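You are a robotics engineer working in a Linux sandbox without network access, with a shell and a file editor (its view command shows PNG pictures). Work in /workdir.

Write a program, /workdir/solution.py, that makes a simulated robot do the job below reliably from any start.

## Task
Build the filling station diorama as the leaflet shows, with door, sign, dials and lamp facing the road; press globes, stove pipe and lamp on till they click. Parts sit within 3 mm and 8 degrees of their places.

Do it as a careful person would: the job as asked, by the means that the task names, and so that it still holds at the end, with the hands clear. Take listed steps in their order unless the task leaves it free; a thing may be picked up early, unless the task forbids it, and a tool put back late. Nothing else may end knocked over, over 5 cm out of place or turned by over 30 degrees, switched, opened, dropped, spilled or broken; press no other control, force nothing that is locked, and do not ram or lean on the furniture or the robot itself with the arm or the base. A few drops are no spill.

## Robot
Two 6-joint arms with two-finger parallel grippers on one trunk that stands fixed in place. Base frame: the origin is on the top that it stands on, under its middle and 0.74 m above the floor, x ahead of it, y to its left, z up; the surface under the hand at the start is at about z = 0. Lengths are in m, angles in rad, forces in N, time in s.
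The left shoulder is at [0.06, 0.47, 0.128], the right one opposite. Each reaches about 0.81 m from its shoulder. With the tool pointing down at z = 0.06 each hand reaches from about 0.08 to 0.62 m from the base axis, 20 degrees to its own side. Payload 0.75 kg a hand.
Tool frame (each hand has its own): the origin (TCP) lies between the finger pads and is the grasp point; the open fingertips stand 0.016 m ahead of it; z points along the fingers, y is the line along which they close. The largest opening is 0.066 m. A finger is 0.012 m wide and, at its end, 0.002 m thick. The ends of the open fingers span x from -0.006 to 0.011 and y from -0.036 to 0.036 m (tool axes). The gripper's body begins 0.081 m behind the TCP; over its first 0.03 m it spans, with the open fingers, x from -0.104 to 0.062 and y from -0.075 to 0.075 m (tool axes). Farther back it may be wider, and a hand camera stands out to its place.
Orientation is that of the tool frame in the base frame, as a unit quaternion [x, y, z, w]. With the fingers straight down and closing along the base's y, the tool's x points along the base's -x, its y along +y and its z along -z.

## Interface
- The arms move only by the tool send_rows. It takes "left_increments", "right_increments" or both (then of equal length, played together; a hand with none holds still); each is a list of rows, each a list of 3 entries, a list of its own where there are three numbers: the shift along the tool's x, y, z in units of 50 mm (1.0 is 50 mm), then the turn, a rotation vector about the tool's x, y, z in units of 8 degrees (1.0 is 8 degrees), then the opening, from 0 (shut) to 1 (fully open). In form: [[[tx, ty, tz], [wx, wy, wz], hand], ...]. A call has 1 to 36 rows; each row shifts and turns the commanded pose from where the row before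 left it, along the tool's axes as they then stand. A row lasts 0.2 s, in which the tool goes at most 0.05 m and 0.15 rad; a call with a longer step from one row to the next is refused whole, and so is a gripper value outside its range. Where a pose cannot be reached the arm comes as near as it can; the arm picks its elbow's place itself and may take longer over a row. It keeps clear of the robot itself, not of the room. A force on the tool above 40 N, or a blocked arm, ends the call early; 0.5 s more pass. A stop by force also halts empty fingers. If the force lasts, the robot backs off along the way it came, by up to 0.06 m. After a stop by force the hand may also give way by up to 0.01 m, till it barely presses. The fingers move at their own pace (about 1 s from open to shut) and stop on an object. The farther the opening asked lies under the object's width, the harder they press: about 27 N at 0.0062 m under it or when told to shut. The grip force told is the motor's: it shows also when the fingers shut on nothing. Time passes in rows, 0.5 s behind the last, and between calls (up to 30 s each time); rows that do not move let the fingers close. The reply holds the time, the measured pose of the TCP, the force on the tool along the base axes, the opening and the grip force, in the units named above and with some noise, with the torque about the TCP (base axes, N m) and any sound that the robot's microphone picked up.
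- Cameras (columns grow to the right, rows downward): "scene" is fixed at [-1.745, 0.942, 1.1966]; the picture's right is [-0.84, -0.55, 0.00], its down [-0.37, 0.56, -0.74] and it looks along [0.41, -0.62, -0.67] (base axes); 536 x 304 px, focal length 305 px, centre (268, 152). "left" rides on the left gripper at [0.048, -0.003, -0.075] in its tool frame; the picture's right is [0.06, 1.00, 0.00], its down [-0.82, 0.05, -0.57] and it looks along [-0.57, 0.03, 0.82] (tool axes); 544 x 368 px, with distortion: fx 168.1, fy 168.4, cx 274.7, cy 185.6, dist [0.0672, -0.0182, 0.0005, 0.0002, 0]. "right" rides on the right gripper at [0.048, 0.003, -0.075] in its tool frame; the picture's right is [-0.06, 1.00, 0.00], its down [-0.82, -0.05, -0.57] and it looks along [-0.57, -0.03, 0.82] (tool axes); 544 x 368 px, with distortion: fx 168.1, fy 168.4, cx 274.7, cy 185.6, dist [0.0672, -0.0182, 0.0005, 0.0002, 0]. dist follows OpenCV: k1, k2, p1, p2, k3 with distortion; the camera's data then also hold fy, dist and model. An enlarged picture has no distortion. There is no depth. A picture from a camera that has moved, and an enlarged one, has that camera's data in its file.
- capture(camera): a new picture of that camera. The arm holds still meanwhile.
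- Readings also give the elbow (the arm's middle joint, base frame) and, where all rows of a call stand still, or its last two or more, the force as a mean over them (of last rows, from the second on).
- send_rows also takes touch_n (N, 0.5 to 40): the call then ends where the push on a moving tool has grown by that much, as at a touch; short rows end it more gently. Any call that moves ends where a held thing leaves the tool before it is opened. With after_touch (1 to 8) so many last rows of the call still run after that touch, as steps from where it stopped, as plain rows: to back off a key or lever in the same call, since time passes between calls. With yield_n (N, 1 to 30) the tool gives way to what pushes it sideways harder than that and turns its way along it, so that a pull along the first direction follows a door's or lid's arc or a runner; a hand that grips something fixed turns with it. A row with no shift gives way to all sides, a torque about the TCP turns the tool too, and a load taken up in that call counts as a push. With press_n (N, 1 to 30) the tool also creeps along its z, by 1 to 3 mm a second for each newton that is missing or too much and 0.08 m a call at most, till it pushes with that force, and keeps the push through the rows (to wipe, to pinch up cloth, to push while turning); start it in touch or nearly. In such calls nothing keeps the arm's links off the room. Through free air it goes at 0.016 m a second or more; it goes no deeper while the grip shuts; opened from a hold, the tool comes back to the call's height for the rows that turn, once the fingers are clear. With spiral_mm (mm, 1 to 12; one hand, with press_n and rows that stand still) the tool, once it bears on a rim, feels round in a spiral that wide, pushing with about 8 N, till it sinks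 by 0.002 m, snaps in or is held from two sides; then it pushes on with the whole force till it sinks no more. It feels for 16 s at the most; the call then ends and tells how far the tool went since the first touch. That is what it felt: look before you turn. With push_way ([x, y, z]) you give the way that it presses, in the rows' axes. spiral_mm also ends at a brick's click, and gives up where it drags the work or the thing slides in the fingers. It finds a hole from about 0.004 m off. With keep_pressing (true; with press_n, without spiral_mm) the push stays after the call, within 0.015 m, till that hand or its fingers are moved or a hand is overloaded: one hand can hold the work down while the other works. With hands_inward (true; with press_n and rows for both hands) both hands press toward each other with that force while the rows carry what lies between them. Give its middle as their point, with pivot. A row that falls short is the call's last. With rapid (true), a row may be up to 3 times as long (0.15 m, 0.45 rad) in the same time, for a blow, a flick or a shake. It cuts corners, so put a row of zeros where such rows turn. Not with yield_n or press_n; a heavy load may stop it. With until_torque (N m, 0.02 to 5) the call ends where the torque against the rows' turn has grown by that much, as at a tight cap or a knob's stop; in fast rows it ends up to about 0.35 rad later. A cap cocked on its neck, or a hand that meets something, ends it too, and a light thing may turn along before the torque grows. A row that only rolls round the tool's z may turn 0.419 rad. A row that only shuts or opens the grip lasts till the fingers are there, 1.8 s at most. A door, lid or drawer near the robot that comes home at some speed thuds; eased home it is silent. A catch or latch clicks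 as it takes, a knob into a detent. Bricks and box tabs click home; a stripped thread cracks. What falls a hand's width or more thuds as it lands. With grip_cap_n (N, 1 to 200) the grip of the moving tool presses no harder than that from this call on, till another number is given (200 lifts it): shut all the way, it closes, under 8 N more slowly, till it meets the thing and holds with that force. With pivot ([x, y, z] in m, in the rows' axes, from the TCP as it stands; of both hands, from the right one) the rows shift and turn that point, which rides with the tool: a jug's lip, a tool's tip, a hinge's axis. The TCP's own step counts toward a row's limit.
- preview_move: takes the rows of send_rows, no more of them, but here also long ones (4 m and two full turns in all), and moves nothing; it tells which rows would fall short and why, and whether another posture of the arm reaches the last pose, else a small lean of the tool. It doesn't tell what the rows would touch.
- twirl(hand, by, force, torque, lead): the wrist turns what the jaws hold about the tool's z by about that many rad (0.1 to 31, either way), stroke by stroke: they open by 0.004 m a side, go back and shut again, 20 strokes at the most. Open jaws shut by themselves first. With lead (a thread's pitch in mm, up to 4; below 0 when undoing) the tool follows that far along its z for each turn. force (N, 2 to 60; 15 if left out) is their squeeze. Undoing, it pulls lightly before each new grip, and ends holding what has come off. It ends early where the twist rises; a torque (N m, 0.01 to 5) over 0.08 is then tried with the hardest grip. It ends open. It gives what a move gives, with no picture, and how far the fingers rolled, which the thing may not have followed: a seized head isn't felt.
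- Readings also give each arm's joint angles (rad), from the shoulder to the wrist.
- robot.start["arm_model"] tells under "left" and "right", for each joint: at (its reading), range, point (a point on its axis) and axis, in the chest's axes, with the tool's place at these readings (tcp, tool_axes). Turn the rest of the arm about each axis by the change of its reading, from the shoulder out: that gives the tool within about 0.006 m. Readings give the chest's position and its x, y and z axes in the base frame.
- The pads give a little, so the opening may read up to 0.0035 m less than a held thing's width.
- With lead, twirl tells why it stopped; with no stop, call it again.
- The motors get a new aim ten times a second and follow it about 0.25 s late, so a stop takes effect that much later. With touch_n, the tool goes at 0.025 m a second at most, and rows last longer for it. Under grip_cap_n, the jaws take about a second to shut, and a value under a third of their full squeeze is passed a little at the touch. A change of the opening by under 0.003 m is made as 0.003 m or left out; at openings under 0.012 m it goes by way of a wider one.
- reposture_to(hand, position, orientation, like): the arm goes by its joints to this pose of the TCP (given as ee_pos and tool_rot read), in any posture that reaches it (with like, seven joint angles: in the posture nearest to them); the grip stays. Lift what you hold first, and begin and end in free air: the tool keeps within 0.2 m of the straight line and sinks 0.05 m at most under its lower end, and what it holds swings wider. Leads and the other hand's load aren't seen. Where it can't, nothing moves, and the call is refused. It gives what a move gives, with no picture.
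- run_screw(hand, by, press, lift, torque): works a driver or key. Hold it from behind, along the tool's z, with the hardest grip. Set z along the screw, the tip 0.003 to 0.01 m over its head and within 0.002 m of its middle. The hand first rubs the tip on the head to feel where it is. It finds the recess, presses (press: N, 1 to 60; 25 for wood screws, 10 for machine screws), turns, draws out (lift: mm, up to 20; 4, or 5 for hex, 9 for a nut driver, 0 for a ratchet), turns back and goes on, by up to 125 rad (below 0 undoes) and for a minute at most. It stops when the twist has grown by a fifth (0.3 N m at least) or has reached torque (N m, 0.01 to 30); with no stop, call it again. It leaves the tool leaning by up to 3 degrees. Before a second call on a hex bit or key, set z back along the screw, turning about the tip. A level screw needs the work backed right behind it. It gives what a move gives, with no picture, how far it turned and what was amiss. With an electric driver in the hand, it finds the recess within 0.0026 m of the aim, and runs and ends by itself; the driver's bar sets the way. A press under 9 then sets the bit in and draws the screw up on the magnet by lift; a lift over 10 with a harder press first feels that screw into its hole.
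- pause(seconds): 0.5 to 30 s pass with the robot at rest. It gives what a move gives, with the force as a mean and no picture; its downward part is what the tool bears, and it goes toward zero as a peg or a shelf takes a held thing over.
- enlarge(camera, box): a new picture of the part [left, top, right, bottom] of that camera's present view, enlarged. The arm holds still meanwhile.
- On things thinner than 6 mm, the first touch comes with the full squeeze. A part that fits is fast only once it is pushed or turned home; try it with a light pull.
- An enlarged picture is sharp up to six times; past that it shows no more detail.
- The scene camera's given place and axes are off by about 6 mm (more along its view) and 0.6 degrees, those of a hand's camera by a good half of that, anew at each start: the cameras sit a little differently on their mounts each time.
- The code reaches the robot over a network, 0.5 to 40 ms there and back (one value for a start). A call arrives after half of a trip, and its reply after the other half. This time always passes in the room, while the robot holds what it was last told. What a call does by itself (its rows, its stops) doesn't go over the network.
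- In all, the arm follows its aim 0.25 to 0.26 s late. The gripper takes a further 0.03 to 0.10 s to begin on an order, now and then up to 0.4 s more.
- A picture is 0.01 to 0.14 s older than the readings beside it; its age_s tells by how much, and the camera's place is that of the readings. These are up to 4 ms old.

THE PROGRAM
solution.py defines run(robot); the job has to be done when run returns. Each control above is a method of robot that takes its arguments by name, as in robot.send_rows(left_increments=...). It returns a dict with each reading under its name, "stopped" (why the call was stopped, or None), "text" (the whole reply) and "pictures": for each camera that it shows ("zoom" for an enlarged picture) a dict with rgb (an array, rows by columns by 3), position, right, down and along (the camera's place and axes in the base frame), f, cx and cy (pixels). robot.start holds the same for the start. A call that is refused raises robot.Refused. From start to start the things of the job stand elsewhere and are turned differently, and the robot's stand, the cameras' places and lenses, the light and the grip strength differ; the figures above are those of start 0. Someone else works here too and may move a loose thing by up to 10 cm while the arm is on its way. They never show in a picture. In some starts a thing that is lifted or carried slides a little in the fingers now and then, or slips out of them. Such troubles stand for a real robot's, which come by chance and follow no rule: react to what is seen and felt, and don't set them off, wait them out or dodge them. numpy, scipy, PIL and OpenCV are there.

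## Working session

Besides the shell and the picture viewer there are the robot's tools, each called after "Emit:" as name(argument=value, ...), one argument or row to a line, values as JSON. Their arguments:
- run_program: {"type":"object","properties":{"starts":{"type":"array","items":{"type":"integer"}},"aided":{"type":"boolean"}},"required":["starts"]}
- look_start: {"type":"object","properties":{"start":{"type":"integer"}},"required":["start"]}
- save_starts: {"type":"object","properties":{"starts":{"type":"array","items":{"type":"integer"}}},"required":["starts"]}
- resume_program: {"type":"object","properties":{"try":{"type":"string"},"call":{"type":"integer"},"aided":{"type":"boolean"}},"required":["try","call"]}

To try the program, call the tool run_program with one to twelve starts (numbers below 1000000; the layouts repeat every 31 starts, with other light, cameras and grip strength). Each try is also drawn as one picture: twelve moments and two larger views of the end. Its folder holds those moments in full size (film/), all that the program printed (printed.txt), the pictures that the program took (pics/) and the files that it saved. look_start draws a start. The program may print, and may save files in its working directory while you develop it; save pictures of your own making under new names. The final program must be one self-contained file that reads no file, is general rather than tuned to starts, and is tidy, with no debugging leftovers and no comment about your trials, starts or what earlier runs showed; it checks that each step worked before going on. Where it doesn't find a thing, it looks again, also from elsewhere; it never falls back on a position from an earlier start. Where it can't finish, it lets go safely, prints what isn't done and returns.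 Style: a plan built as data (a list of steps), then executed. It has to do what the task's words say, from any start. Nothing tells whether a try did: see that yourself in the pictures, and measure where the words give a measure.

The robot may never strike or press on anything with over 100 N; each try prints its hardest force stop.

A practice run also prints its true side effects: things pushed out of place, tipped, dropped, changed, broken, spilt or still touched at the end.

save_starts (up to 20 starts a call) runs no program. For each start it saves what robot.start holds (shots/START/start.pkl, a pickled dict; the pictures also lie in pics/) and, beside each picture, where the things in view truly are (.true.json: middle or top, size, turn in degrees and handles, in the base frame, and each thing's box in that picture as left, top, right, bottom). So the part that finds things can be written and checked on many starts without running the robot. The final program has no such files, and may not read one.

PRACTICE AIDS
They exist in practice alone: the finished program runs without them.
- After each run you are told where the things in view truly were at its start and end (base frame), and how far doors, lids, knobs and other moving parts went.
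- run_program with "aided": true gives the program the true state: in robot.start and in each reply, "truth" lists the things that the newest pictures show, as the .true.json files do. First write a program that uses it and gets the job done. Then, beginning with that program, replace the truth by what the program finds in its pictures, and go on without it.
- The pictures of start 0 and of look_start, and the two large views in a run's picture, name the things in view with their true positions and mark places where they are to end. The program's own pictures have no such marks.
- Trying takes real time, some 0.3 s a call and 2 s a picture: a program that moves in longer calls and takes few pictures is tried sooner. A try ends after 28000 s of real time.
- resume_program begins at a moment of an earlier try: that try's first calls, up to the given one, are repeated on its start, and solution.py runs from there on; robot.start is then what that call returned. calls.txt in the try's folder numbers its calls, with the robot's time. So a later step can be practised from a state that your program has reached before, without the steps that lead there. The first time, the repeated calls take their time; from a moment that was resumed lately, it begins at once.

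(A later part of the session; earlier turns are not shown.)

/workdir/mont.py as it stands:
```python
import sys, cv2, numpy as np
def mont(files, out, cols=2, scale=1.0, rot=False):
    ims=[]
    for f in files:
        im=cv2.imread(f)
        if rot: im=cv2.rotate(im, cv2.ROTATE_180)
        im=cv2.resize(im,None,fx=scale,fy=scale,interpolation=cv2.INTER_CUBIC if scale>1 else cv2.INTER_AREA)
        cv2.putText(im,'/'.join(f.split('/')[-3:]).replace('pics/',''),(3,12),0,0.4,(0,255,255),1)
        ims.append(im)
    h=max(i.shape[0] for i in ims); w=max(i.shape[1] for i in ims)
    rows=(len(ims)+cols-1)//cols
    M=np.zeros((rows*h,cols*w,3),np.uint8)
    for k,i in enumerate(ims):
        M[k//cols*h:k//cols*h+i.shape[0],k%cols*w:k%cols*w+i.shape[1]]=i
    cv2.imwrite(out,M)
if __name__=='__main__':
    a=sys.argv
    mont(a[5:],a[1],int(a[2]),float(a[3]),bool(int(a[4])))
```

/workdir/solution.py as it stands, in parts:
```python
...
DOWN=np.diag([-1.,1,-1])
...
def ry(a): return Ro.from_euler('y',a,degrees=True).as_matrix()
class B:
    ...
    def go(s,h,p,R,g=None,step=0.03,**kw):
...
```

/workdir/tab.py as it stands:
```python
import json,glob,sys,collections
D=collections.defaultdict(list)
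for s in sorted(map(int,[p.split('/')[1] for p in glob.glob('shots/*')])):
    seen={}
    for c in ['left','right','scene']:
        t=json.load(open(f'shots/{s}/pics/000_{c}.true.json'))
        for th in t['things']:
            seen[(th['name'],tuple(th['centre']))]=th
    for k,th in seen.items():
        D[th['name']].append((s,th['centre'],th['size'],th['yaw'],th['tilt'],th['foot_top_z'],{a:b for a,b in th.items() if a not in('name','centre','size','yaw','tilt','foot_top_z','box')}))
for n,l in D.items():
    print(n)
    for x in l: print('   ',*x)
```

Emit:
run_program(
  starts=[14],
  aided=true,
)

```text
start 14: the program ran to its end; ended at 7 s after 9 calls; force stops 0; side effects: none; picture: runs/004_start14/film.png
truly, at the start (base frame, m): shop counter middle [0.241, 0.265, 0.024], turned -14.0 degrees; brick back wall middle [0.427, 0.261, 0.047], turned -90.0 degrees; brick side wall middle [0.355, 0.286, 0.047], turned -90.0 degrees; brick side wall middle [0.283, 0.286, 0.047], turned -90.0 degrees; shop front middle [0.295, 0.166, 0.047], turned 0.0 degrees; flat roof middle [0.407, -0.309, 0.02], turned -88.0 degrees; garage sign middle [0.427, 0.151, 0.024], turned -90.0 degrees; pump island middle [0.31, -0.304, 0.019], turned 86.0 degrees; red petrol pump middle [0.206, 0.043, 0.04], turned 43.0 degrees; yellow petrol pump middle [0.256, -0.33, 0.04], turned 122.0 degrees; picket fence middle [0.197, 0.146, 0.029], turned -90.0 degrees; street lamp middle [0.479, -0.382, 0.013], turned 57.0 degrees; diorama base middle [0.325, -0.059, 0.059], turned -90.0 degrees; blue project board middle [0.315, -0.059, 0.01], turned -90.0 degrees; diorama leaflet middle [0.587, -0.089, 0.133], turned -88.0 degrees
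truly, at the end (base frame, m): shop counter middle [0.241, 0.265, 0.024], turned -14.0 degrees; brick back wall middle [0.427, 0.261, 0.047], turned -90.0 degrees; brick side wall middle [0.355, 0.286, 0.047], turned -90.0 degrees; brick side wall middle [0.283, 0.286, 0.047], turned -90.0 degrees; shop front middle [0.295, 0.166, 0.047], turned 0.0 degrees; flat roof middle [0.407, -0.309, 0.02], turned -88.0 degrees; garage sign middle [0.427, 0.151, 0.024], turned -90.0 degrees; pump island middle [0.31, -0.304, 0.019], turned 86.0 degrees; red petrol pump middle [0.206, 0.043, 0.04], turned 43.0 degrees; picket fence middle [0.197, 0.146, 0.029], turned -90.0 degrees; street lamp middle [0.479, -0.382, 0.013], turned 57.0 degrees; diorama leaflet middle [0.587, -0.089, 0.133], turned -88.0 degrees; diorama base middle [0.325, -0.059, 0.059], turned -90.0 degrees; blue project board middle [0.315, -0.059, 0.01], turned -90.0 degrees
ize": [0.022, 0.017, 0.061], "yaw": 43.0, "tilt": 0, "foot_top_z": [0.009, 0.07]}, {"name": "yellow petrol pump", "centre": [0.256, -0.33, 0.04], "size": [0.022, 0.017, 0.061], "yaw": 122.0, "tilt": 0, "foot_top_z": [0.009, 0.07]}, {"name": "picket fence", "centre": [0.197, 0.146, 0.029], "size": [0.076, 0.005, 0.04], "yaw": -90.0, "tilt": 0, "foot_top_z": [0.009, 0.049]}, {"name": "street lamp", "centre": [0.479, -0.382, 0.013], "size": [0.018, 0.037, 0.106], "yaw": 57.0, "tilt": 93, "foot_top_z": [-0.002, 0.028]}, {"name": "diorama base", "centre": [0.325, -0.059, 0.059], "size": [0.28, 0.18, 0.099], "yaw": -90.0, "tilt": 0, "foot_top_z": [0.009, 0.108]}, {"name": "blue project board", "centre": [0.315, -0.059, 0.01], "size": [0.78, 0.3, 0.02], "yaw": -90.0, "tilt": 0, "foot_top_z": [0.0, 0.02]}, {"name": "diorama leaflet", "centre":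 [0.587, -0.089, 0.133], "size": [0.42, 0.193, 0.265], "yaw": -88.0, "tilt": 0, "foot_top_z": [0.0, 0.265]}]
['Refused', 'start']
left cmd [0.3  0.3  0.25] got [0.3015 0.2984 0.2515] err [ 1.5 -1.6  1.5] [0.   0.23 0.11] None []
time: 2.1
left_ee_pos: [0.3015, 0.2984, 0.2515]
left_tool_rot: [-0.001, 1.0, 0.0, -0.002]
left_wrist_force: [5.7, -4.9, 3.5]
left_torque: [0.27, 0.18, 0.04]
left_finger_gap: 0.0659
left_grasp_force: 0.0
left_joint angles: [0.616, -0.204, 0.0, 1.717, 0.002, 1.634, 0.618]
left_elbow: [0.0581, 0.4711, 0.4341]
right_ee_pos: [0.3758, -0.307, 0.2679]
right_tool_rot: [-0.001, 1.0, -0.002, -0.006]
right_wrist_force: [-1.9, -0.4, -1.7]
right_torque: [0.01, -0.05, 0.0]
right_finger_gap: 0.0659
right_grasp_force: 0.2
right_joint angles: [0.475, 0.003, 0.0, 1.435, 0.002, 1.717, 0.473]
right_elbow: [0.114, -0.442, 0.428]
left joints allow a turn about the tool's z of: [3.665, -2.443]
chest position: [-0.0, 0.0, 0.1279]
chest axes: [[1.0, 0.0, 0.0], [0.0, 1.0, 0.0], [0.0, 0.0, 1.0]]
right cmd [ 0.36  -0.089  0.25 ] got [ 0.3598 -0.089   0.2467] err [-0.2  0.  -3.3] [-0.51  0.07  0.39] None []
taken
right cmd [ 0.36  -0.089  0.27 ] got [ 0.3593 -0.0872  0.2613] err [-0.7  1.8 -8.7] [-1.26  0.57 -0.33] None []
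1.95 times; it has an f, cx and cy of its own
{'position': array([ 0.2709, -0.0844,  0.2579]), 'right': array([0.0357, 0.9989, 0.0295]), 'down': array([-0.0828, -0.0264,  0.9962]), 'along': array([ 0.9959, -0.038 ,  0.0818]), 'f': 327.3, 'cx': 271.5, 'cy': 352.9, 'age_s': 0.097, 'rgb': (371, 544, 3)}
right cmd [ 0.4   -0.089  0.3  ] got [ 0.3988 -0.0911  0.2998] err [-1.2 -2.1 -0.2] [-0.34 -0.54  0.23] None []
```

```bash
cd /workdir; ls -R runs/004_start14; cat runs/004_start14/calls.txt; cat runs/004_start14/pics/*zoom*.json | head -c 1500; python3 mont.py v/a.png 3 1.1 1 $(ls runs/004_start14/pics/*.png | grep -v 000_)
```

```text
runs/004_start14:
calls.txt
film
film.png
pics
printed.txt
solution.py

runs/004_start14/film:
00_0s.png
01_0s.png
02_0s.png
03_6s.png
04_6s.png
05_6s.png
06_6s.png
07_6s.png
08_6s.png
09_7s.png
10_7s.png
11_7s.png

runs/004_start14/pics:
000_left.json
000_left.png
000_right.json
000_right.png
000_scene.json
000_scene.png
003_right.json
003_right.png
006_right.json
006_right.png
007_zoom.json
007_zoom.png
009_right.json
009_right.png
010_zoom.json
010_zoom.png
1 2.1 s send_rows
2 4.2 s send_rows
3 4.3 s capture
4 6.2 s send_rows
5 6.2 s capture
6 6.2 s enlarge
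7 7.3 s send_rows
8 7.3 s capture
9 7.4 s enlarge
{"position": [0.2709, -0.0844, 0.2579], "right": [0.0357, 0.9989, 0.0295], "down": [-0.0828, -0.0264, 0.9962], "along": [0.9959, -0.038, 0.0818], "f": 327.3, "cx": 271.5, "cy": 352.9, "age_s": 0.097}{"position": [0.3117, -0.0884, 0.318], "right": [0.0379, 0.9986, 0.0374], "down": [0.158, -0.0429, 0.9865], "along": [0.9867, -0.0314, -0.1594], "f": 327.3, "cx": 271.5, "cy": 352.9, "age_s": 0.083}
```

View /workdir/v/a.png

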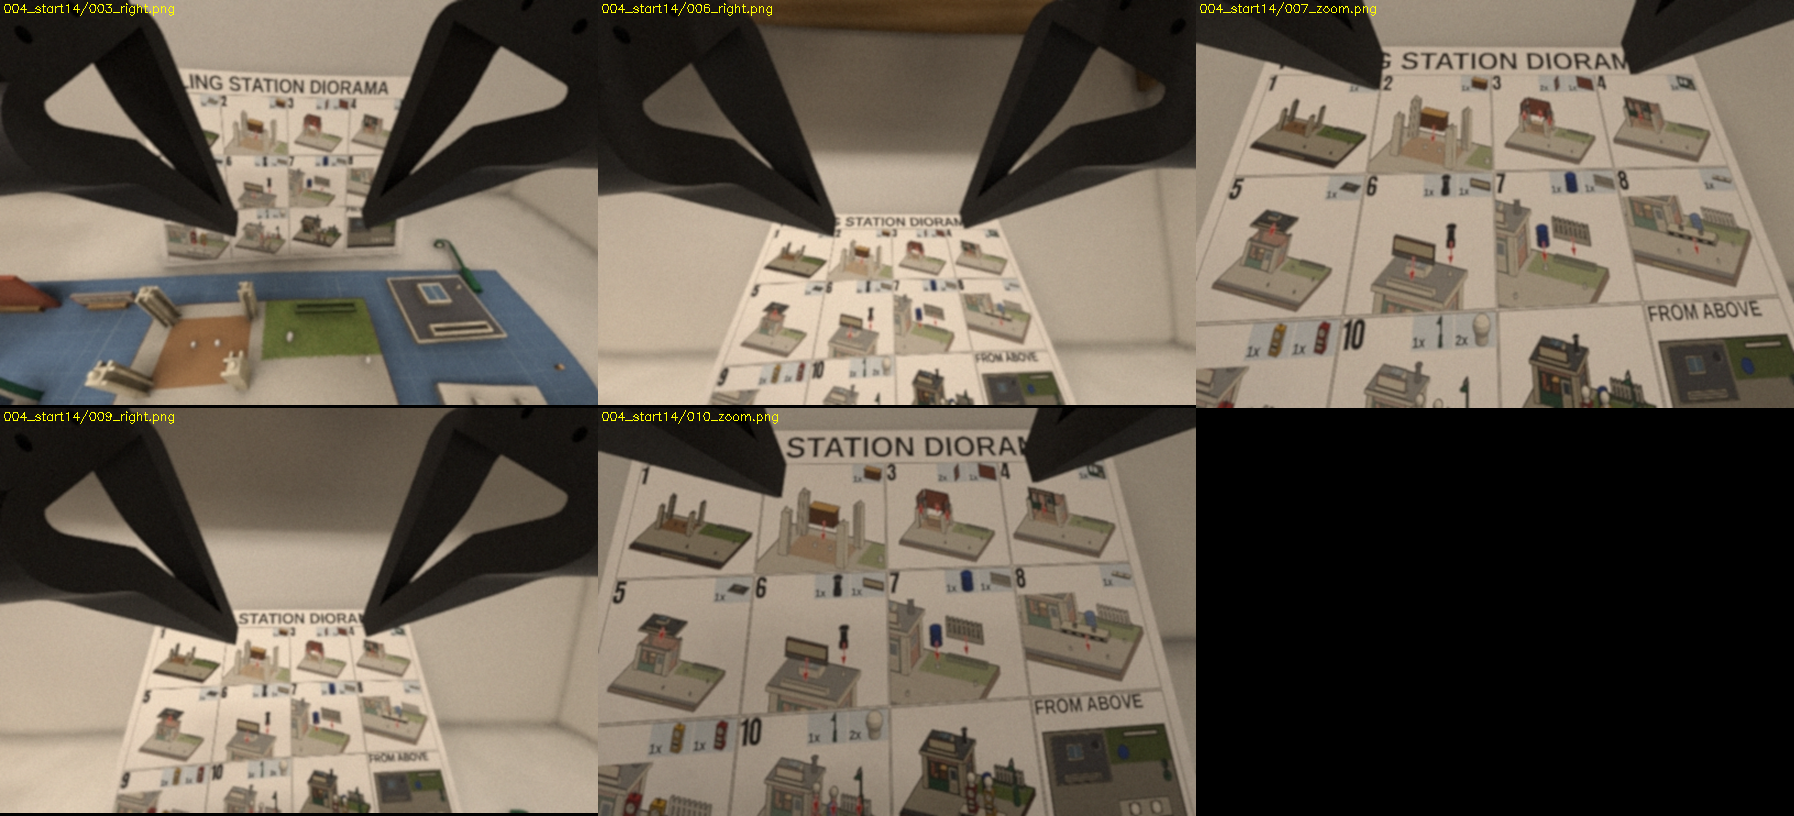

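View /workdir/runs/004_start14/film.png

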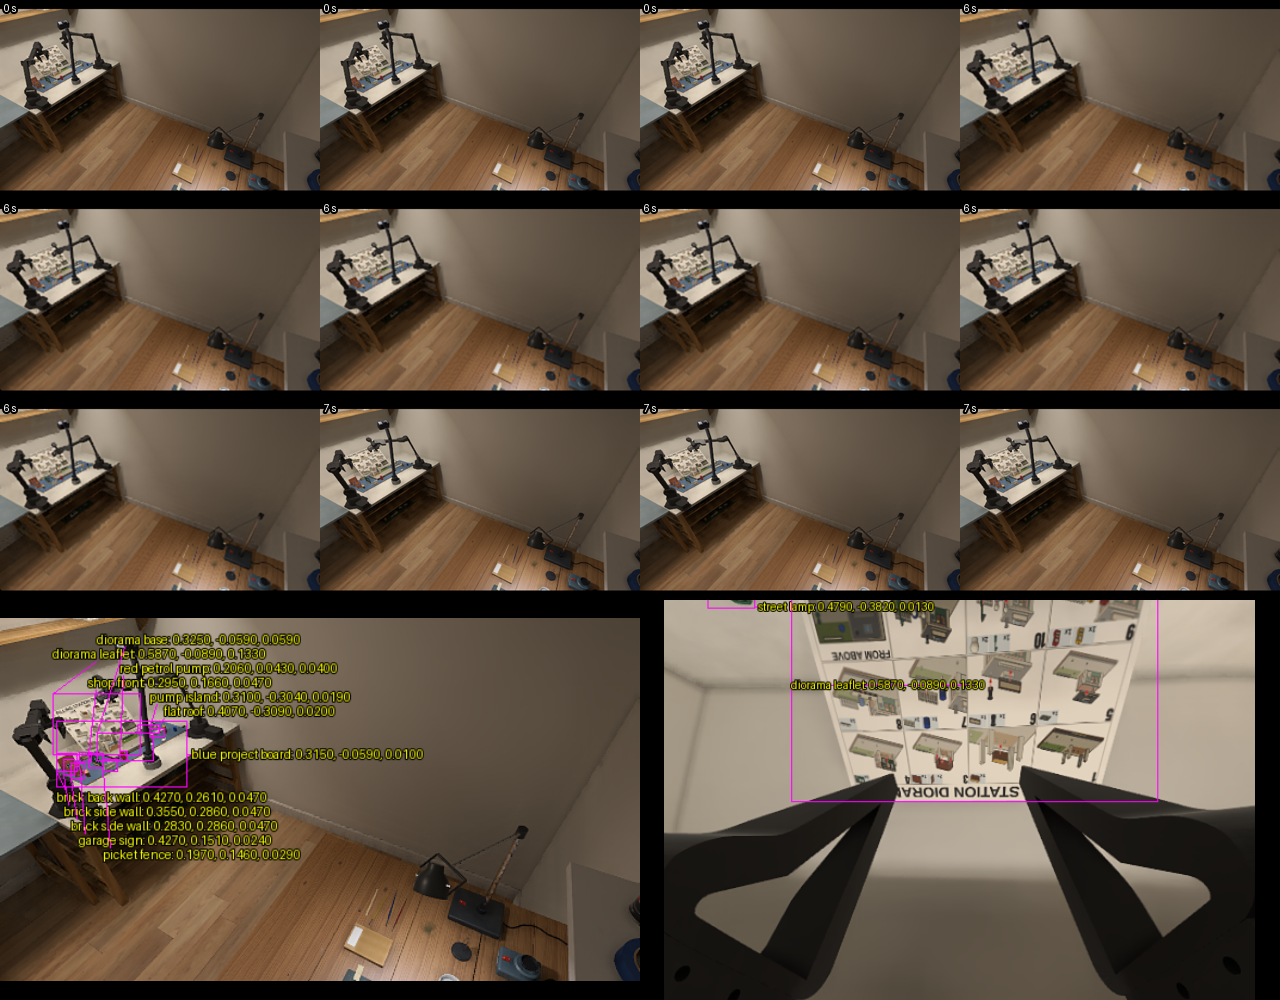

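```bash
cd /workdir; sed -n '1,/^def run/p' solution.py | head -n -1 > exlib.py; cat >> exlib.py <<'E'
import cv2
def proj(pic,P):
    P=np.atleast_2d(P)-pic['position']
    c=np.stack([P@pic['right'],P@pic['down'],P@pic['along']],1)
    K=np.array([[pic['f'],0,pic['cx']],[0,pic.get('fy',pic['f']),pic['cy']],[0,0,1]])
    return cv2.projectPoints(c,np.zeros(3),np.zeros(3),K,np.array(pic.get('dist',[0.]*5),float))[0][:,0]
def zoom(robot,h,u,v,k):
    w=544/k/2; hh=368/k/2
    u=np.clip(u,w,544-w); v=np.clip(v,hh,368-hh)
    return robot.enlarge(camera=h,box=[int(u-w),int(v-hh),int(u+w),int(v+hh)])
E
cp exlib.py solution.py; cat >> solution.py <<'E'
def run(robot):
    b=B(robot)
    b.go('right',[0.3,-0.3,0.25],DOWN)
    for row,(x,z) in enumerate([(0.47,0.31),(0.42,0.25),(0.38,0.19)]):
        for y in (0.06,-0.13):
            b.go('left',[x,y,z],ry(-40)@DOWN)
            robot.capture(camera='left')
            zoom(robot,'left',272-45,110,3.6)
            zoom(robot,'left',272+55,110,3.6)
E
```

```text
(no output)
```

Emit:
run_program(
  starts=[14],
)

```text
start 14: the program ran to its end; ended at 12 s after 25 calls; force stops 0; side effects: none; picture: runs/005_start14/film.png
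truly, at the start (base frame, m): shop counter middle [0.241, 0.265, 0.024], turned -14.0 degrees; brick back wall middle [0.427, 0.261, 0.047], turned -90.0 degrees; brick side wall middle [0.355, 0.286, 0.047], turned -90.0 degrees; brick side wall middle [0.283, 0.286, 0.047], turned -90.0 degrees; shop front middle [0.295, 0.166, 0.047], turned 0.0 degrees; flat roof middle [0.407, -0.309, 0.02], turned -88.0 degrees; garage sign middle [0.427, 0.151, 0.024], turned -90.0 degrees; pump island middle [0.31, -0.304, 0.019], turned 86.0 degrees; red petrol pump middle [0.206, 0.043, 0.04], turned 43.0 degrees; yellow petrol pump middle [0.256, -0.33, 0.04], turned 122.0 degrees; picket fence middle [0.197, 0.146, 0.029], turned -90.0 degrees; street lamp middle [0.479, -0.382, 0.013], turned 57.0 degrees; diorama base middle [0.325, -0.059, 0.059], turned -90.0 degrees; blue project board middle [0.315, -0.059, 0.01], turned -90.0 degrees; diorama leaflet middle [0.587, -0.089, 0.133], turned -88.0 degrees
truly, at the end (base frame, m): brick back wall middle [0.427, 0.261, 0.047], turned -90.0 degrees; brick side wall middle [0.355, 0.286, 0.047], turned -90.0 degrees; brick side wall middle [0.283, 0.286, 0.047], turned -90.0 degrees; shop front middle [0.295, 0.166, 0.047], turned 0.0 degrees; flat roof middle [0.407, -0.309, 0.02], turned -88.0 degrees; garage sign middle [0.427, 0.151, 0.024], turned -90.0 degrees; pump island middle [0.31, -0.304, 0.019], turned 86.0 degrees; red petrol pump middle [0.206, 0.043, 0.04], turned 43.0 degrees; yellow petrol pump middle [0.256, -0.33, 0.04], turned 122.0 degrees; oil drum middle [0.216, -0.381, 0.025], turned 12.0 degrees; picket fence middle [0.197, 0.146, 0.029], turned -90.0 degrees; stove pipe middle [0.209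, -0.456, 0.013], turned -92.0 degrees; pump globe middle [0.173, -0.24, 0.018], turned -166.0 degrees; pump globe middle [0.197, -0.15, 0.018], turned 155.0 degrees; street lamp middle [0.479, -0.382, 0.013], turned 57.0 degrees; diorama base middle [0.325, -0.059, 0.059], turned -90.0 degrees
right cmd [ 0.3  -0.3   0.25] got [ 0.3015 -0.3013  0.2498] err [ 1.5 -1.3 -0.2] [-0.11  0.34 -0.23] None []
left cmd [0.47 0.06 0.31] got [0.4692 0.0598 0.3124] err [-0.8 -0.2  2.4] [-0.32  0.38 -0.12] None []
left cmd [ 0.47 -0.13  0.31] got [0.4686 0.0524 0.3122] err [ -1.4 182.4   2.2] [-0.39  0.12 -0.26] None []
left cmd [0.42 0.06 0.25] got [0.421  0.241  0.2473] err [  1.  181.   -2.7] [-0.11  0.48 -0.04] None []
left cmd [ 0.42 -0.13  0.25] got [0.4143 0.0533 0.2475] err [ -5.7 183.3  -2.5] [-0.39  0.23 -0.26] None []
left cmd [0.38 0.06 0.19] got [0.3819 0.2387 0.1878] err [  1.9 178.7  -2.2] [-0.19  0.48  0.18] None []
left cmd [ 0.38 -0.13  0.19] got [0.3782 0.0534 0.1919] err [ -1.8 183.4   1.9] [-0.18 -0.24 -0.19] None []
```

```bash
cd /workdir; ls runs/005_start14/pics/*.png; python3 mont.py v/a.png 3 1.1 1 $(ls runs/005_start14/pics/*zoom.png | sed -n '1,4p;7,8p;11,12p')
```

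```text
runs/005_start14/pics/000_left.png
runs/005_start14/pics/000_right.png
runs/005_start14/pics/000_scene.png
runs/005_start14/pics/003_left.png
runs/005_start14/pics/004_zoom.png
runs/005_start14/pics/005_zoom.png
runs/005_start14/pics/007_left.png
runs/005_start14/pics/008_zoom.png
runs/005_start14/pics/009_zoom.png
runs/005_start14/pics/012_left.png
runs/005_start14/pics/013_zoom.png
runs/005_start14/pics/014_zoom.png
runs/005_start14/pics/016_left.png
runs/005_start14/pics/017_zoom.png
runs/005_start14/pics/018_zoom.png
runs/005_start14/pics/020_left.png
runs/005_start14/pics/021_zoom.png
runs/005_start14/pics/022_zoom.png
runs/005_start14/pics/025_left.png
runs/005_start14/pics/026_zoom.png
runs/005_start14/pics/027_zoom.png
```

View /workdir/v/a.png

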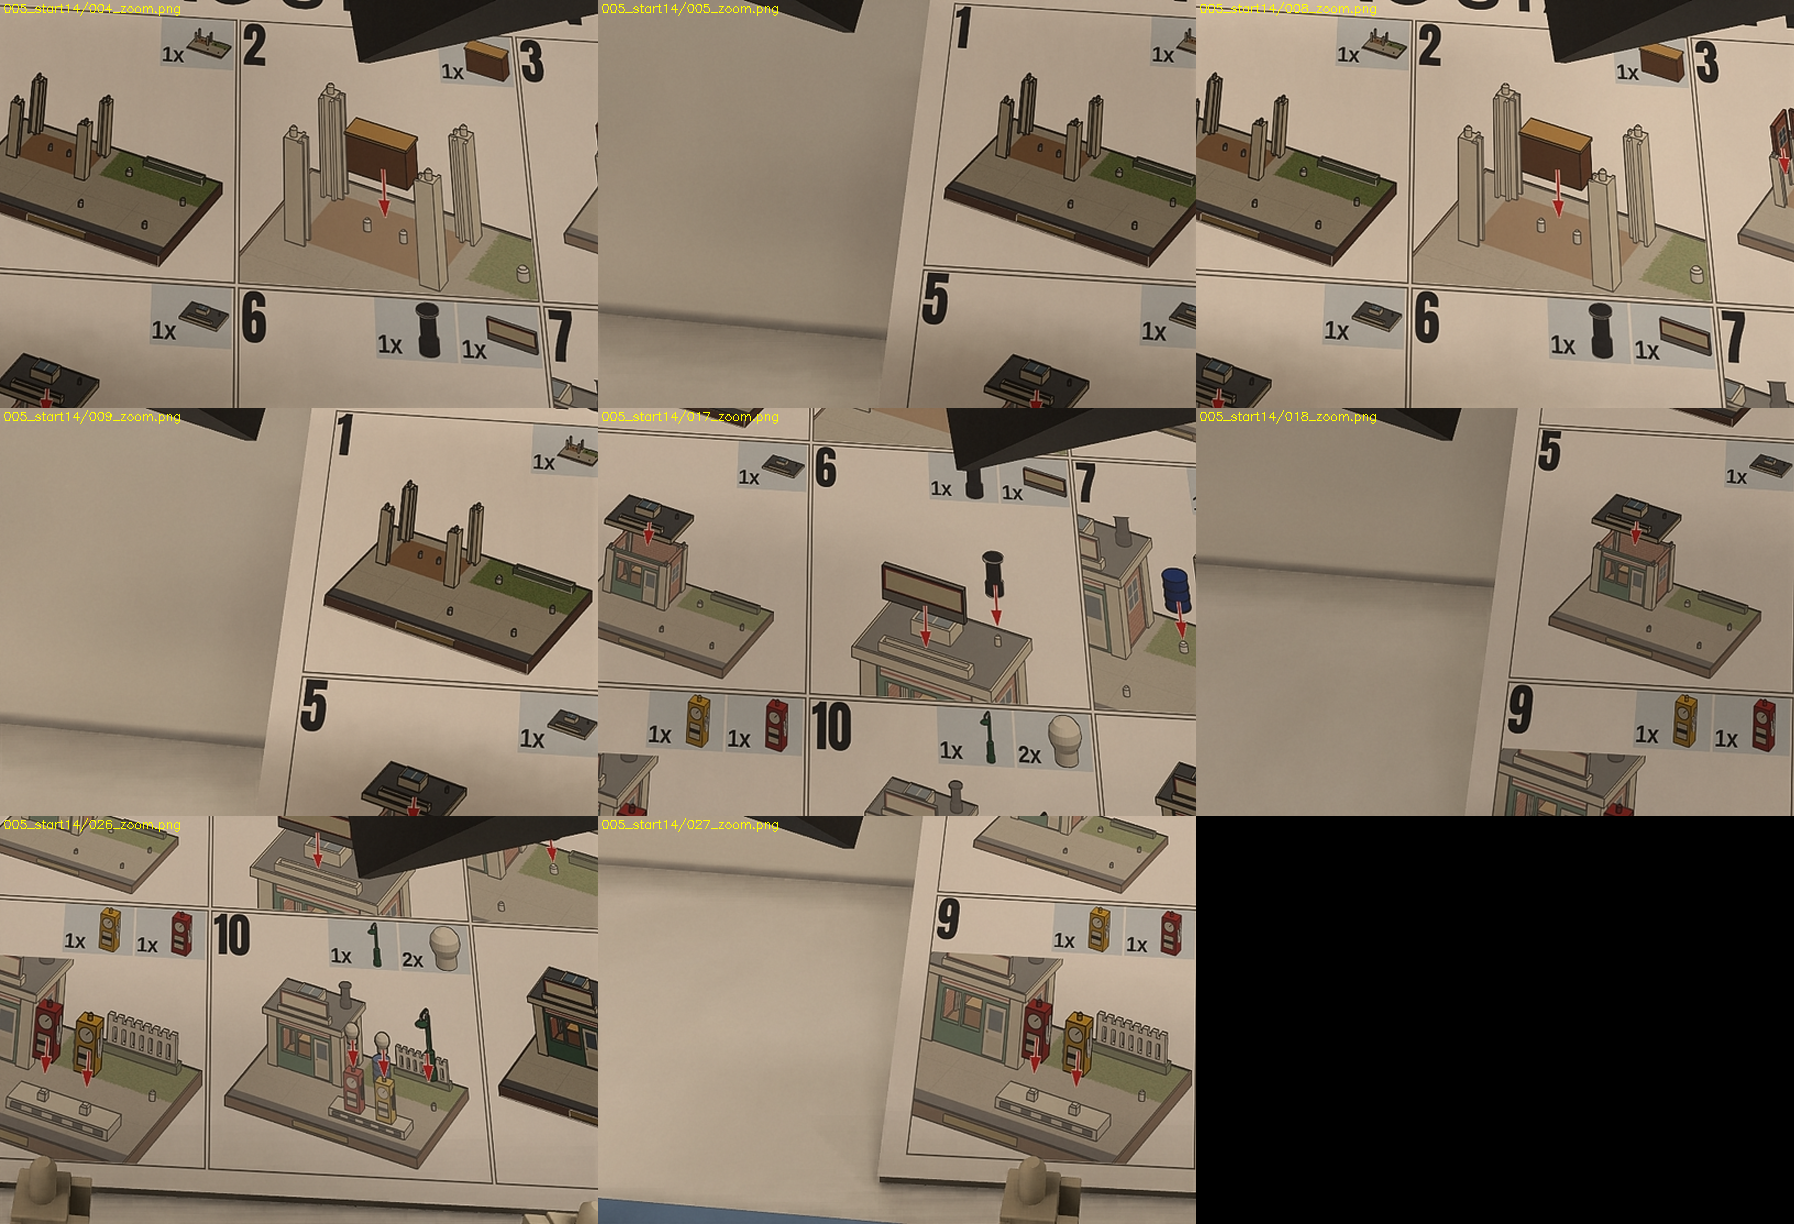

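```bash
cd /workdir; cat > kin_test.py <<'E'
import pickle, numpy as np
from scipy.spatial.transform import Rotation as Ro
def Rx(a): c,s=np.cos(a),np.sin(a); return np.array([[1,0,0],[0,c,-s],[0,s,c]])
def Ry(a): c,s=np.cos(a),np.sin(a); return np.array([[c,0,s],[0,1,0],[-s,0,c]])
def Rz(a): c,s=np.cos(a),np.sin(a); return np.array([[c,-s,0],[s,c,0],[0,0,1]])
for s in (0,1,5):
  st=pickle.load(open(f'shots/{s}/start.pkl','rb'))
  for h in('left','right'):
    m=st['arm_model'][h]
    # bring to zero config
    P=np.array(m['point']);A=np.array(m['axis']);tcp=np.array(m['tcp']);T=np.array(m['tool_axes']).T
    for j in range(7):
        if j==2: continue
        R=Ro.from_rotvec(-m['at'][j]*A[j]/np.linalg.norm(A[j])).as_matrix()
        for k in range(j+1,7): P[k]=P[j]+R@(P[k]-P[j]);A[k]=R@A[k]
        tcp=P[j]+R@(tcp-P[j]);T=R@T
    np.set_printoptions(precision=4,suppress=True,linewidth=200)
    print(s,h);print(np.c_[P,A]);print(tcp,T.T.ravel())
E
python3 kin_test.py | head -40; python3 tab.py | grep -A32 -E "^(flat roof|red|yellow|oil|shop counter|pump island|street|stove)" | awk '/^[a-z]/{print;next} $1>=20{print}' | cut -c1-110
```

```text
0 left
[[ 0.06    0.47   -0.048   0.      0.     -1.    ]
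 [ 0.06    0.47    0.      0.      1.      0.    ]
 [ 0.06    0.47    0.      0.      0.      0.    ]
 [ 0.1195  0.4699  0.3     0.      1.     -0.    ]
 [ 0.1195  0.47    0.5     0.0001  0.     -1.    ]
 [ 0.1195  0.47    0.6     0.0001  1.      0.    ]
 [ 0.1196  0.47    0.7048  0.0001  0.0001 -1.    ]]
[0.1195 0.47   0.7998] [ 1.     -0.001   0.0009  0.0009  1.      0.     -0.0009 -0.0001  1.    ]
0 right
[[ 0.06   -0.47   -0.048   0.      0.      1.    ]
 [ 0.06   -0.47    0.     -0.0001  1.      0.    ]
 [ 0.06   -0.47    0.      0.      0.      0.    ]
 [ 0.1196 -0.47    0.3    -0.0001  1.      0.    ]
 [ 0.1195 -0.47    0.5    -0.      0.      1.    ]
 [ 0.1196 -0.47    0.6    -0.0001  1.     -0.    ]
 [ 0.1195 -0.47    0.7047  0.      0.      1.    ]]
[ 0.1195 -0.47    0.7997] [ 1.      0.0008  0.0008 -0.0008  1.     -0.0001 -0.0008  0.      1.    ]
1 left
[[ 0.06    0.47   -0.048   0.      0.     -1.    ]
 [ 0.06    0.47   -0.      0.0001  1.      0.    ]
 [ 0.06    0.47   -0.      0.      0.      0.    ]
 [ 0.1196  0.47    0.3001  0.0001  1.     -0.    ]
 [ 0.1195  0.47    0.5     0.     -0.     -1.    ]
 [ 0.1195  0.47    0.6     0.0001  1.      0.    ]
 [ 0.1195  0.47    0.7048 -0.0001  0.     -1.    ]]
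[0.1195 0.4701 0.7998] [ 1.     -0.001   0.0006  0.001   1.      0.     -0.0007 -0.0001  1.    ]
1 right
[[ 0.06   -0.47   -0.048   0.      0.      1.    ]
 [ 0.06   -0.47    0.      0.0001  1.      0.    ]
 [ 0.06   -0.47    0.      0.      0.      0.    ]
 [ 0.1195 -0.47    0.3001  0.0001  1.     -0.    ]
 [ 0.1196 -0.47    0.5     0.      0.0001  1.    ]
 [ 0.1195 -0.47    0.6001  0.      1.     -0.0001]
 [ 0.1196 -0.47    0.705   0.0001  0.      1.    ]]
[ 0.1195 -0.47    0.7999] [ 1.      0.0007  0.0008 -0.0008  1.     -0.0001 -0.0007  0.      1.    ]
5 left
[[ 0.06    0.47   -0.048   0.      0.     -1.    ]
 [ 0.06    0.47    0.      0.0001  1.      0.    ]
 [ 0.06    0.47    0.      0.      0.      0.    ]
shop counter
    20 [0.366, 0.267, 0.024] [0.046, 0.02, 0.03] -85.0 0 [0.009, 0.039] {}
    21 [0.203, 0.363, 0.024] [0.046, 0.02, 0.03] 133.0 0 [0.009, 0.039] {}
    22 [0.225, 0.331, 0.024] [0.046, 0.02, 0.03] -151.0 0 [0.009, 0.039] {}
    23 [0.216, 0.279, 0.024] [0.046, 0.02, 0.03] -116.0 0 [0.009, 0.039] {}
    24 [0.154, 0.297, 0.021] [0.046, 0.02, 0.03] 130.0 19 [0.0, 0.043] {}
    25 [0.203, 0.239, 0.024] [0.046, 0.02, 0.03] -27.0 0 [0.009, 0.039] {}
    26 [0.232, 0.395, 0.021] [0.046, 0.02, 0.03] -72.0 15 [0.0, 0.042] {}
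    27 [0.253, 0.293, 0.024] [0.046, 0.02, 0.03] -15.0 0 [0.009, 0.039] {}
    28 [0.253, 0.321, 0.024] [0.046, 0.02, 0.03] -84.0 0 [0.009, 0.039] {}
    29 [0.438, 0.314, 0.024] [0.046, 0.02, 0.03] -73.0 0 [0.009, 0.039] {}
    30 [0.209, 0.345, 0.021] [0.046, 0.02, 0.03] 138.0 17 [0.0, 0.042] {}
brick back wall
flat roof
    20 [0.457, -0.309, 0.02] [0.12, 0.082, 0.022] -88.0 0 [0.009, 0.031] {}
    21 [0.407, -0.259, 0.02] [0.12, 0.082, 0.022] -88.0 0 [0.009, 0.031] {}
    22 [0.407, -0.259, 0.02] [0.12, 0.082, 0.022] -88.0 0 [0.009, 0.031] {}
    23 [0.457, -0.359, 0.02] [0.12, 0.082, 0.022] -88.0 0 [0.009, 0.031] {}
    24 [0.407, -0.259, 0.02] [0.12, 0.082, 0.022] -88.0 0 [0.009, 0.031] {}
    25 [0.407, -0.309, 0.02] [0.12, 0.082, 0.022] -88.0 0 [0.009, 0.031] {}
    26 [0.158, -0.274, 0.019] [0.12, 0.082, 0.022] -178.0 8 [0.0, 0.038] {}
    27 [0.457, -0.259, 0.02] [0.12, 0.082, 0.022] -88.0 0 [0.009, 0.031] {}
    28 [0.457, -0.259, 0.02] [0.12, 0.082, 0.022] -88.0 0 [0.009, 0.031] {}
    29 [0.457, -0.259, 0.02] [0.12, 0.082, 0.022] -88.0 0 [0.009, 0.031] {}
    30 [0.407, -0.309, 0.02] [0.12, 0.082, 0.022] -88.0 0 [0.009, 0.031] {}
garage sign
pump island
    20 [0.36, -0.304, 0.019] [0.11, 0.03, 0.02] 86.0 0 [0.009, 0.029] {}
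    21 [0.31, -0.254, 0.019] [0.11, 0.03, 0.02] 86.0 0 [0.009, 0.029] {}
    22 [0.31, -0.254, 0.019] [0.11, 0.03, 0.02] 86.0 0 [0.009, 0.029] {}
    23 [0.342, -0.32, 0.019] [0.11, 0.03, 0.02] 132.0 0 [0.009, 0.029] {}
    24 [0.31, -0.254, 0.019] [0.11, 0.03, 0.02] 86.0 0 [0.009, 0.029] {}
    25 [0.304, -0.292, 0.019] [0.11, 0.03, 0.02] -50.0 0 [0.009, 0.029] {}
    26 [0.395, -0.271, 0.019] [0.11, 0.03, 0.02] -49.0 0 [0.009, 0.029] {}
    27 [0.36, -0.254, 0.019] [0.11, 0.03, 0.02] 86.0 0 [0.009, 0.029] {}
    28 [0.323, -0.2, 0.019] [0.11, 0.03, 0.02] 29.0 0 [0.009, 0.029] {}
    29 [0.36, -0.254, 0.019] [0.11, 0.03, 0.02] 86.0 0 [0.009, 0.029] {}
    30 [0.31, -0.304, 0.019] [0.11, 0.03, 0.02] 86.0 0 [0.009, 0.029] {}
red petrol pump
    20 [0.256, -0.242, 0.04] [0.022, 0.017, 0.061] 130.0 0 [0.009, 0.07] {}
    22 [0.128, -0.23, 0.009] [0.022, 0.017, 0.061] 79.0 90 [0.0, 0.017] {}
    23 [0.267, -0.324, 0.04] [0.022, 0.017, 0.061] -8.0 0 [0.009, 0.07] {}
    24 [0.187, -0.256, 0.04] [0.022, 0.017, 0.061] -53.0 0 [0.009, 0.07] {}
    25 [0.178, -0.316, 0.04] [0.022, 0.017, 0.061] 138.0 0 [0.009, 0.07] {}
    26 [0.262, -0.258, 0.04] [0.022, 0.017, 0.061] 163.0 0 [0.009, 0.07] {}
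    27 [0.254, -0.201, 0.04] [0.022, 0.017, 0.061] -118.0 0 [0.009, 0.07] {}
    28 [0.235, -0.267, 0.04] [0.022, 0.017, 0.061] 11.0 0 [0.009, 0.07] {}
    29 [0.288, -0.275, 0.04] [0.022, 0.017, 0.061] 168.0 0 [0.009, 0.07] {}
yellow petrol pump
    20 [0.259, -0.155, 0.04] [0.022, 0.017, 0.061] -177.0 0 [0.009, 0.07] {}
    21 [0.194, -0.183, 0.04] [0.022, 0.017, 0.061] -20.0 0 [0.009, 0.07] {}
    22 [0.253, -0.237, 0.04] [0.022, 0.017, 0.061] -89.0 0 [0.009, 0.07] {}
    23 [0.171, -0.162, 0.011] [0.022, 0.017, 0.061] -34.0 90 [0.0, 0.022] {}
    24 [0.191, -0.086, 0.04] [0.022, 0.017, 0.061] 44.0 0 [0.009, 0.07] {}
    25 [0.126, -0.168, 0.011] [0.022, 0.017, 0.061] -6.0 90 [0.0, 0.022] {}
    26 [0.208, -0.164, 0.04] [0.022, 0.017, 0.061] -60.0 0 [0.009, 0.07] {}
    27 [0.265, -0.253, 0.04] [0.022, 0.017, 0.061] -176.0 0 [0.009, 0.07] {}
    28 [0.299, -0.281, 0.04] [0.022, 0.017, 0.061] 16.0 0 [0.009, 0.07] {}
    29 [0.158, -0.231, 0.009] [0.022, 0.017, 0.061] -82.0 90 [0.0, 0.017] {}
oil drum
    20 [0.228, -0.368, 0.025] [0.023, 0.023, 0.032] 139.0 0 [0.009, 0.041] {}
    21 [0.376, -0.368, 0.025] [0.023, 0.023, 0.032] 3.0 0 [0.009, 0.041] {}
    22 [0.177, -0.348, 0.025] [0.023, 0.023, 0.032] 66.0 0 [0.009, 0.041] {}
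    23 [0.251, -0.497, 0.025] [0.023, 0.023, 0.032] 162.0 0 [0.009, 0.041] {}
    24 [0.171, -0.39, 0.025] [0.023, 0.023, 0.032] -31.0 0 [0.009, 0.041] {}
    25 [0.19, -0.439, 0.025] [0.023, 0.023, 0.032] -54.0 0 [0.009, 0.041] {}
    26 [0.447, -0.449, 0.012] [0.023, 0.023, 0.032] -4.0 90 [-0.004, 0.028] {}
    27 [0.308, -0.368, 0.025] [0.023, 0.023, 0.032] -91.0 0 [0.009, 0.041] {}
    29 [0.269, -0.396, 0.025] [0.023, 0.023, 0.032] -102.0 0 [0.009, 0.041] {}
    30 [0.274, -0.441, 0.025] [0.023, 0.023, 0.032] 67.0 0 [0.009, 0.041] {}
picket fence
stove pipe
    20 [0.334, -0.39, 0.017] [0.017, 0.017, 0.037] 37.0 89 [0.008, 0.026] {}
    22 [0.444, -0.372, 0.017] [0.017, 0.017, 0.037] 86.0 89 [0.008, 0.026] {}
    23 [0.289, -0.47, 0.017] [0.017, 0.017, 0.037] -173.0 89 [0.008, 0.026] {}
    25 [0.471, -0.456, 0.013] [0.017, 0.017, 0.037] -140.0 72 [-0.001, 0.027] {}
    26 [0.324, -0.426, 0.008] [0.017, 0.017, 0.037] 101.0 88 [-0.004, 0.02] {}
    27 [0.52, -0.343, 0.013] [0.017, 0.017, 0.037] 142.0 111 [-0.002, 0.028] {}
    28 [0.317, -0.35, 0.017] [0.017, 0.017, 0.037] 175.0 89 [0.008, 0.026] {}
    29 [0.469, -0.48, 0.008] [0.017, 0.017, 0.037] 109.0 87 [-0.004, 0.02] {}
    30 [0.24, -0.357, 0.017] [0.017, 0.017, 0.037] 93.0 89 [0.008, 0.026] {}
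pump globe
street lamp
    20 [0.425, -0.458, 0.014] [0.018, 0.037, 0.106] 8.0 86 [-0.002, 0.029] {}
    21 [0.429, -0.368, 0.017] [0.018, 0.037, 0.106] 140.0 93 [0.001, 0.034] {}
    22 [0.262, -0.319, 0.017] [0.018, 0.037, 0.106] 178.0 93 [0.001, 0.034] {}
    23 [0.367, -0.414, 0.017] [0.018, 0.037, 0.106] -28.0 93 [0.001, 0.034] {}
    24 [0.316, -0.377, 0.013] [0.018, 0.037, 0.106] -21.0 93 [-0.002, 0.028] {}
    25 [0.264, -0.439, 0.017] [0.018, 0.037, 0.106] 99.0 93 [0.001, 0.034] {}
    26 [0.376, -0.36, 0.017] [0.018, 0.037, 0.106] -126.0 93 [0.001, 0.034] {}
    27 [0.224, -0.386, 0.014] [0.018, 0.037, 0.106] -82.0 84 [-0.001, 0.029] {}
    28 [0.203, -0.395, 0.009] [0.018, 0.037, 0.106] -139.0 84 [-0.013, 0.03] {}
    29 [0.485, -0.35, 0.017] [0.018, 0.037, 0.106] 111.0 90 [0.006, 0.028] {}
    30 [0.466, -0.442, 0.013] [0.018, 0.037, 0.106] 20.0 93 [-0.002, 0.028] {}
diorama base
```

```bash
cd /workdir; cat > exlib.py <<'E'
import numpy as np, json, pickle, cv2
from scipy.spatial.transform import Rotation as Ro
np.set_printoptions(precision=4,suppress=True,linewidth=200)
DOWN=np.diag([-1.,1,-1])
def rz(a): return Ro.from_euler('z',a,degrees=True).as_matrix()
def ry(a): return Ro.from_euler('y',a,degrees=True).as_matrix()
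def rx(a): return Ro.from_euler('x',a,degrees=True).as_matrix()
SH={'left':np.array([.06,.47,.128]),'right':np.array([.06,-.47,.128])}
def ik(h,p,R):
    w=np.array(p)-0.2*R[:,2]-SH[h]
    a=np.arctan2(w[1],w[0]); r=np.hypot(w[0],w[1]); d=np.hypot(r,w[2])
    L1=np.hypot(.05955,.3);L2=.3;b=np.arctan2(.05955,.3)
    c=(d*d-L1*L1-L2*L2)/(2*L1*L2)
    if c>np.cos(0.1) or c<-0.99: return None
    e=np.arccos(c)
    q2=np.arctan2(r,w[2])-np.arctan2(L2*np.sin(e),L1+L2*np.cos(e))-b; q4=e+b
    M=(rz(np.degrees(a))@ry(np.degrees(q2+q4))).T@R
    q5=np.arctan2(M[1,2],M[0,2]);q6=np.arccos(np.clip(M[2,2],-1,1));q7=np.arctan2(M[2,1],-M[2,0])
    q=np.array([a,q2,q4,q5,q6,q7])
    if q2>1.22 or q6>2.19 or abs(q7)>3.05 or abs(q5)>3.05: return None
    return q
def tool(az,tilt,roll=0):
    "fingers lean by tilt toward azimuth az; roll 0: camera on the side away from az"
    return rz(az)@ry(-tilt)@DOWN@rz(roll)
class B:
    def __init__(s,robot):
        s.r=robot; s.o=robot.start
        s.cmd={h:s.pose(h) for h in('left','right')}
        s.g={'left':1,'right':1}; s.log=[]
    def pose(s,h): return np.array(s.o[h+'_ee_pos']),Ro.from_quat(s.o[h+'_tool_rot']).as_matrix()
    def go(s,h,p,R,g=None,step=0.03,quiet=False,**kw):
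        p0,R0=s.cmd[h]; p=np.array(p,float)
        if g is not None: s.g[h]=g
        rv=Ro.from_matrix(R0.T@R).as_rotvec()
        n=int(max(1,np.ceil(np.linalg.norm(p-p0)/step),np.ceil(np.linalg.norm(rv)/0.12)))
        rows=[];Rk=R0
        for k in range(n):
            rows.append([list(Rk.T@(p-p0)/n/0.05),list(rv/n/np.radians(8)),s.g[h]])
            Rk=Rk@Ro.from_rotvec(rv/n).as_matrix()
        for i in range(0,n,36):
            s.o=s.r.send_rows(**{h+'_increments':rows[i:i+36]},**kw)
        s.cmd[h]=(p,R)
        q,Q=s.pose(h)
        if not quiet: print(h,'cmd',p,'err',np.round((q-p)*1000,1),np.round(Ro.from_matrix(Q@R.T).as_rotvec(degrees=True),2),s.o['stopped'],s.o[h+'_wrist_force'])
        if np.linalg.norm(q-p)>0.02 or s.o['stopped']:
            print(s.o['text']); s.cmd[h]=(q,Q)
    def rec(s,o,h,tag):
        pic=list(o['pictures'].values())[0]
        s.log.append(dict(tag=tag,h=h,pic=pic,truth=o.get('truth'),o={k:v for k,v in s.o.items() if k not in('pictures','truth','text')}))
        return pic
    def cap(s,h,tag=''): return s.rec(s.r.capture(camera=h),h,tag)
    def zoom(s,h,u,v,k,tag=''):
        w=544/k/2; hh=368/k/2
        u=np.clip(u,w,544-w); v=np.clip(v,hh,368-hh)
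        return s.rec(s.r.enlarge(camera=h,box=[int(u-w),int(v-hh),int(u+w),int(v+hh)]),h,tag)
    def save(s,n='log.pkl'): pickle.dump(s.log,open(n,'wb'))
    def view(s,h,T,R,d,k,tag='',x=0.025,wide=True,dofix=None):
        p=np.array(T)-R@[x,0,d]
        if ik(h,p,R) is None: print('no ik',tag); return
        s.go(h,p,R)
        pic=s.cap(h,tag)
        u,v=proj(pic,T)[0]
        for kk in np.atleast_1d(k): s.zoom(h,u,v,kk,tag)
def proj(pic,P):
    P=np.atleast_2d(P)-pic['position']
    c=np.stack([P@pic['right'],P@pic['down'],P@pic['along']],1)
    K=np.array([[pic['f'],0,pic['cx']],[0,pic.get('fy',pic['f']),pic['cy']],[0,0,1]])
    return cv2.projectPoints(c,np.zeros(3),np.zeros(3),K,np.array(pic.get('dist',[0.]*5),float))[0][:,0]
E
cp exlib.py solution.py; cat >> solution.py <<'E'
def run(robot):
    b=B(robot)
    b.go('left',[0.3,0.35,0.25],DOWN)
    for row,(x,z) in enumerate([(0.47,0.31),(0.42,0.25),(0.39,0.2)]):
        b.go('right',[x,-0.13,z],ry(-40)@DOWN)
        b.cap('right')
        b.zoom('right',272,110,2.8)
    print(b.log[-1]['truth'])
    print(b.log[-2]['truth'])
    # look at the left gripper from the right camera
    b.go('right',[0.3,-0.15,0.3],tool(90,80))
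    for roll in (0,90):
        b.go('left',[0.3,0.1,0.25],tool(-45,0,roll-45))
        b.cap('right'); 
        b.go('left',[0.3,0.1,0.25],tool(-45,0,roll-45),g=0.3)
        b.go('left',[0.3,0.1,0.25],tool(-45,0,roll-45),g=0.3)
        b.cap('right'); b.zoom('right',272,90,2.2)
        b.cap('left')
        b.g['left']=1
    b.save()
E
```

```text
(no output)
```

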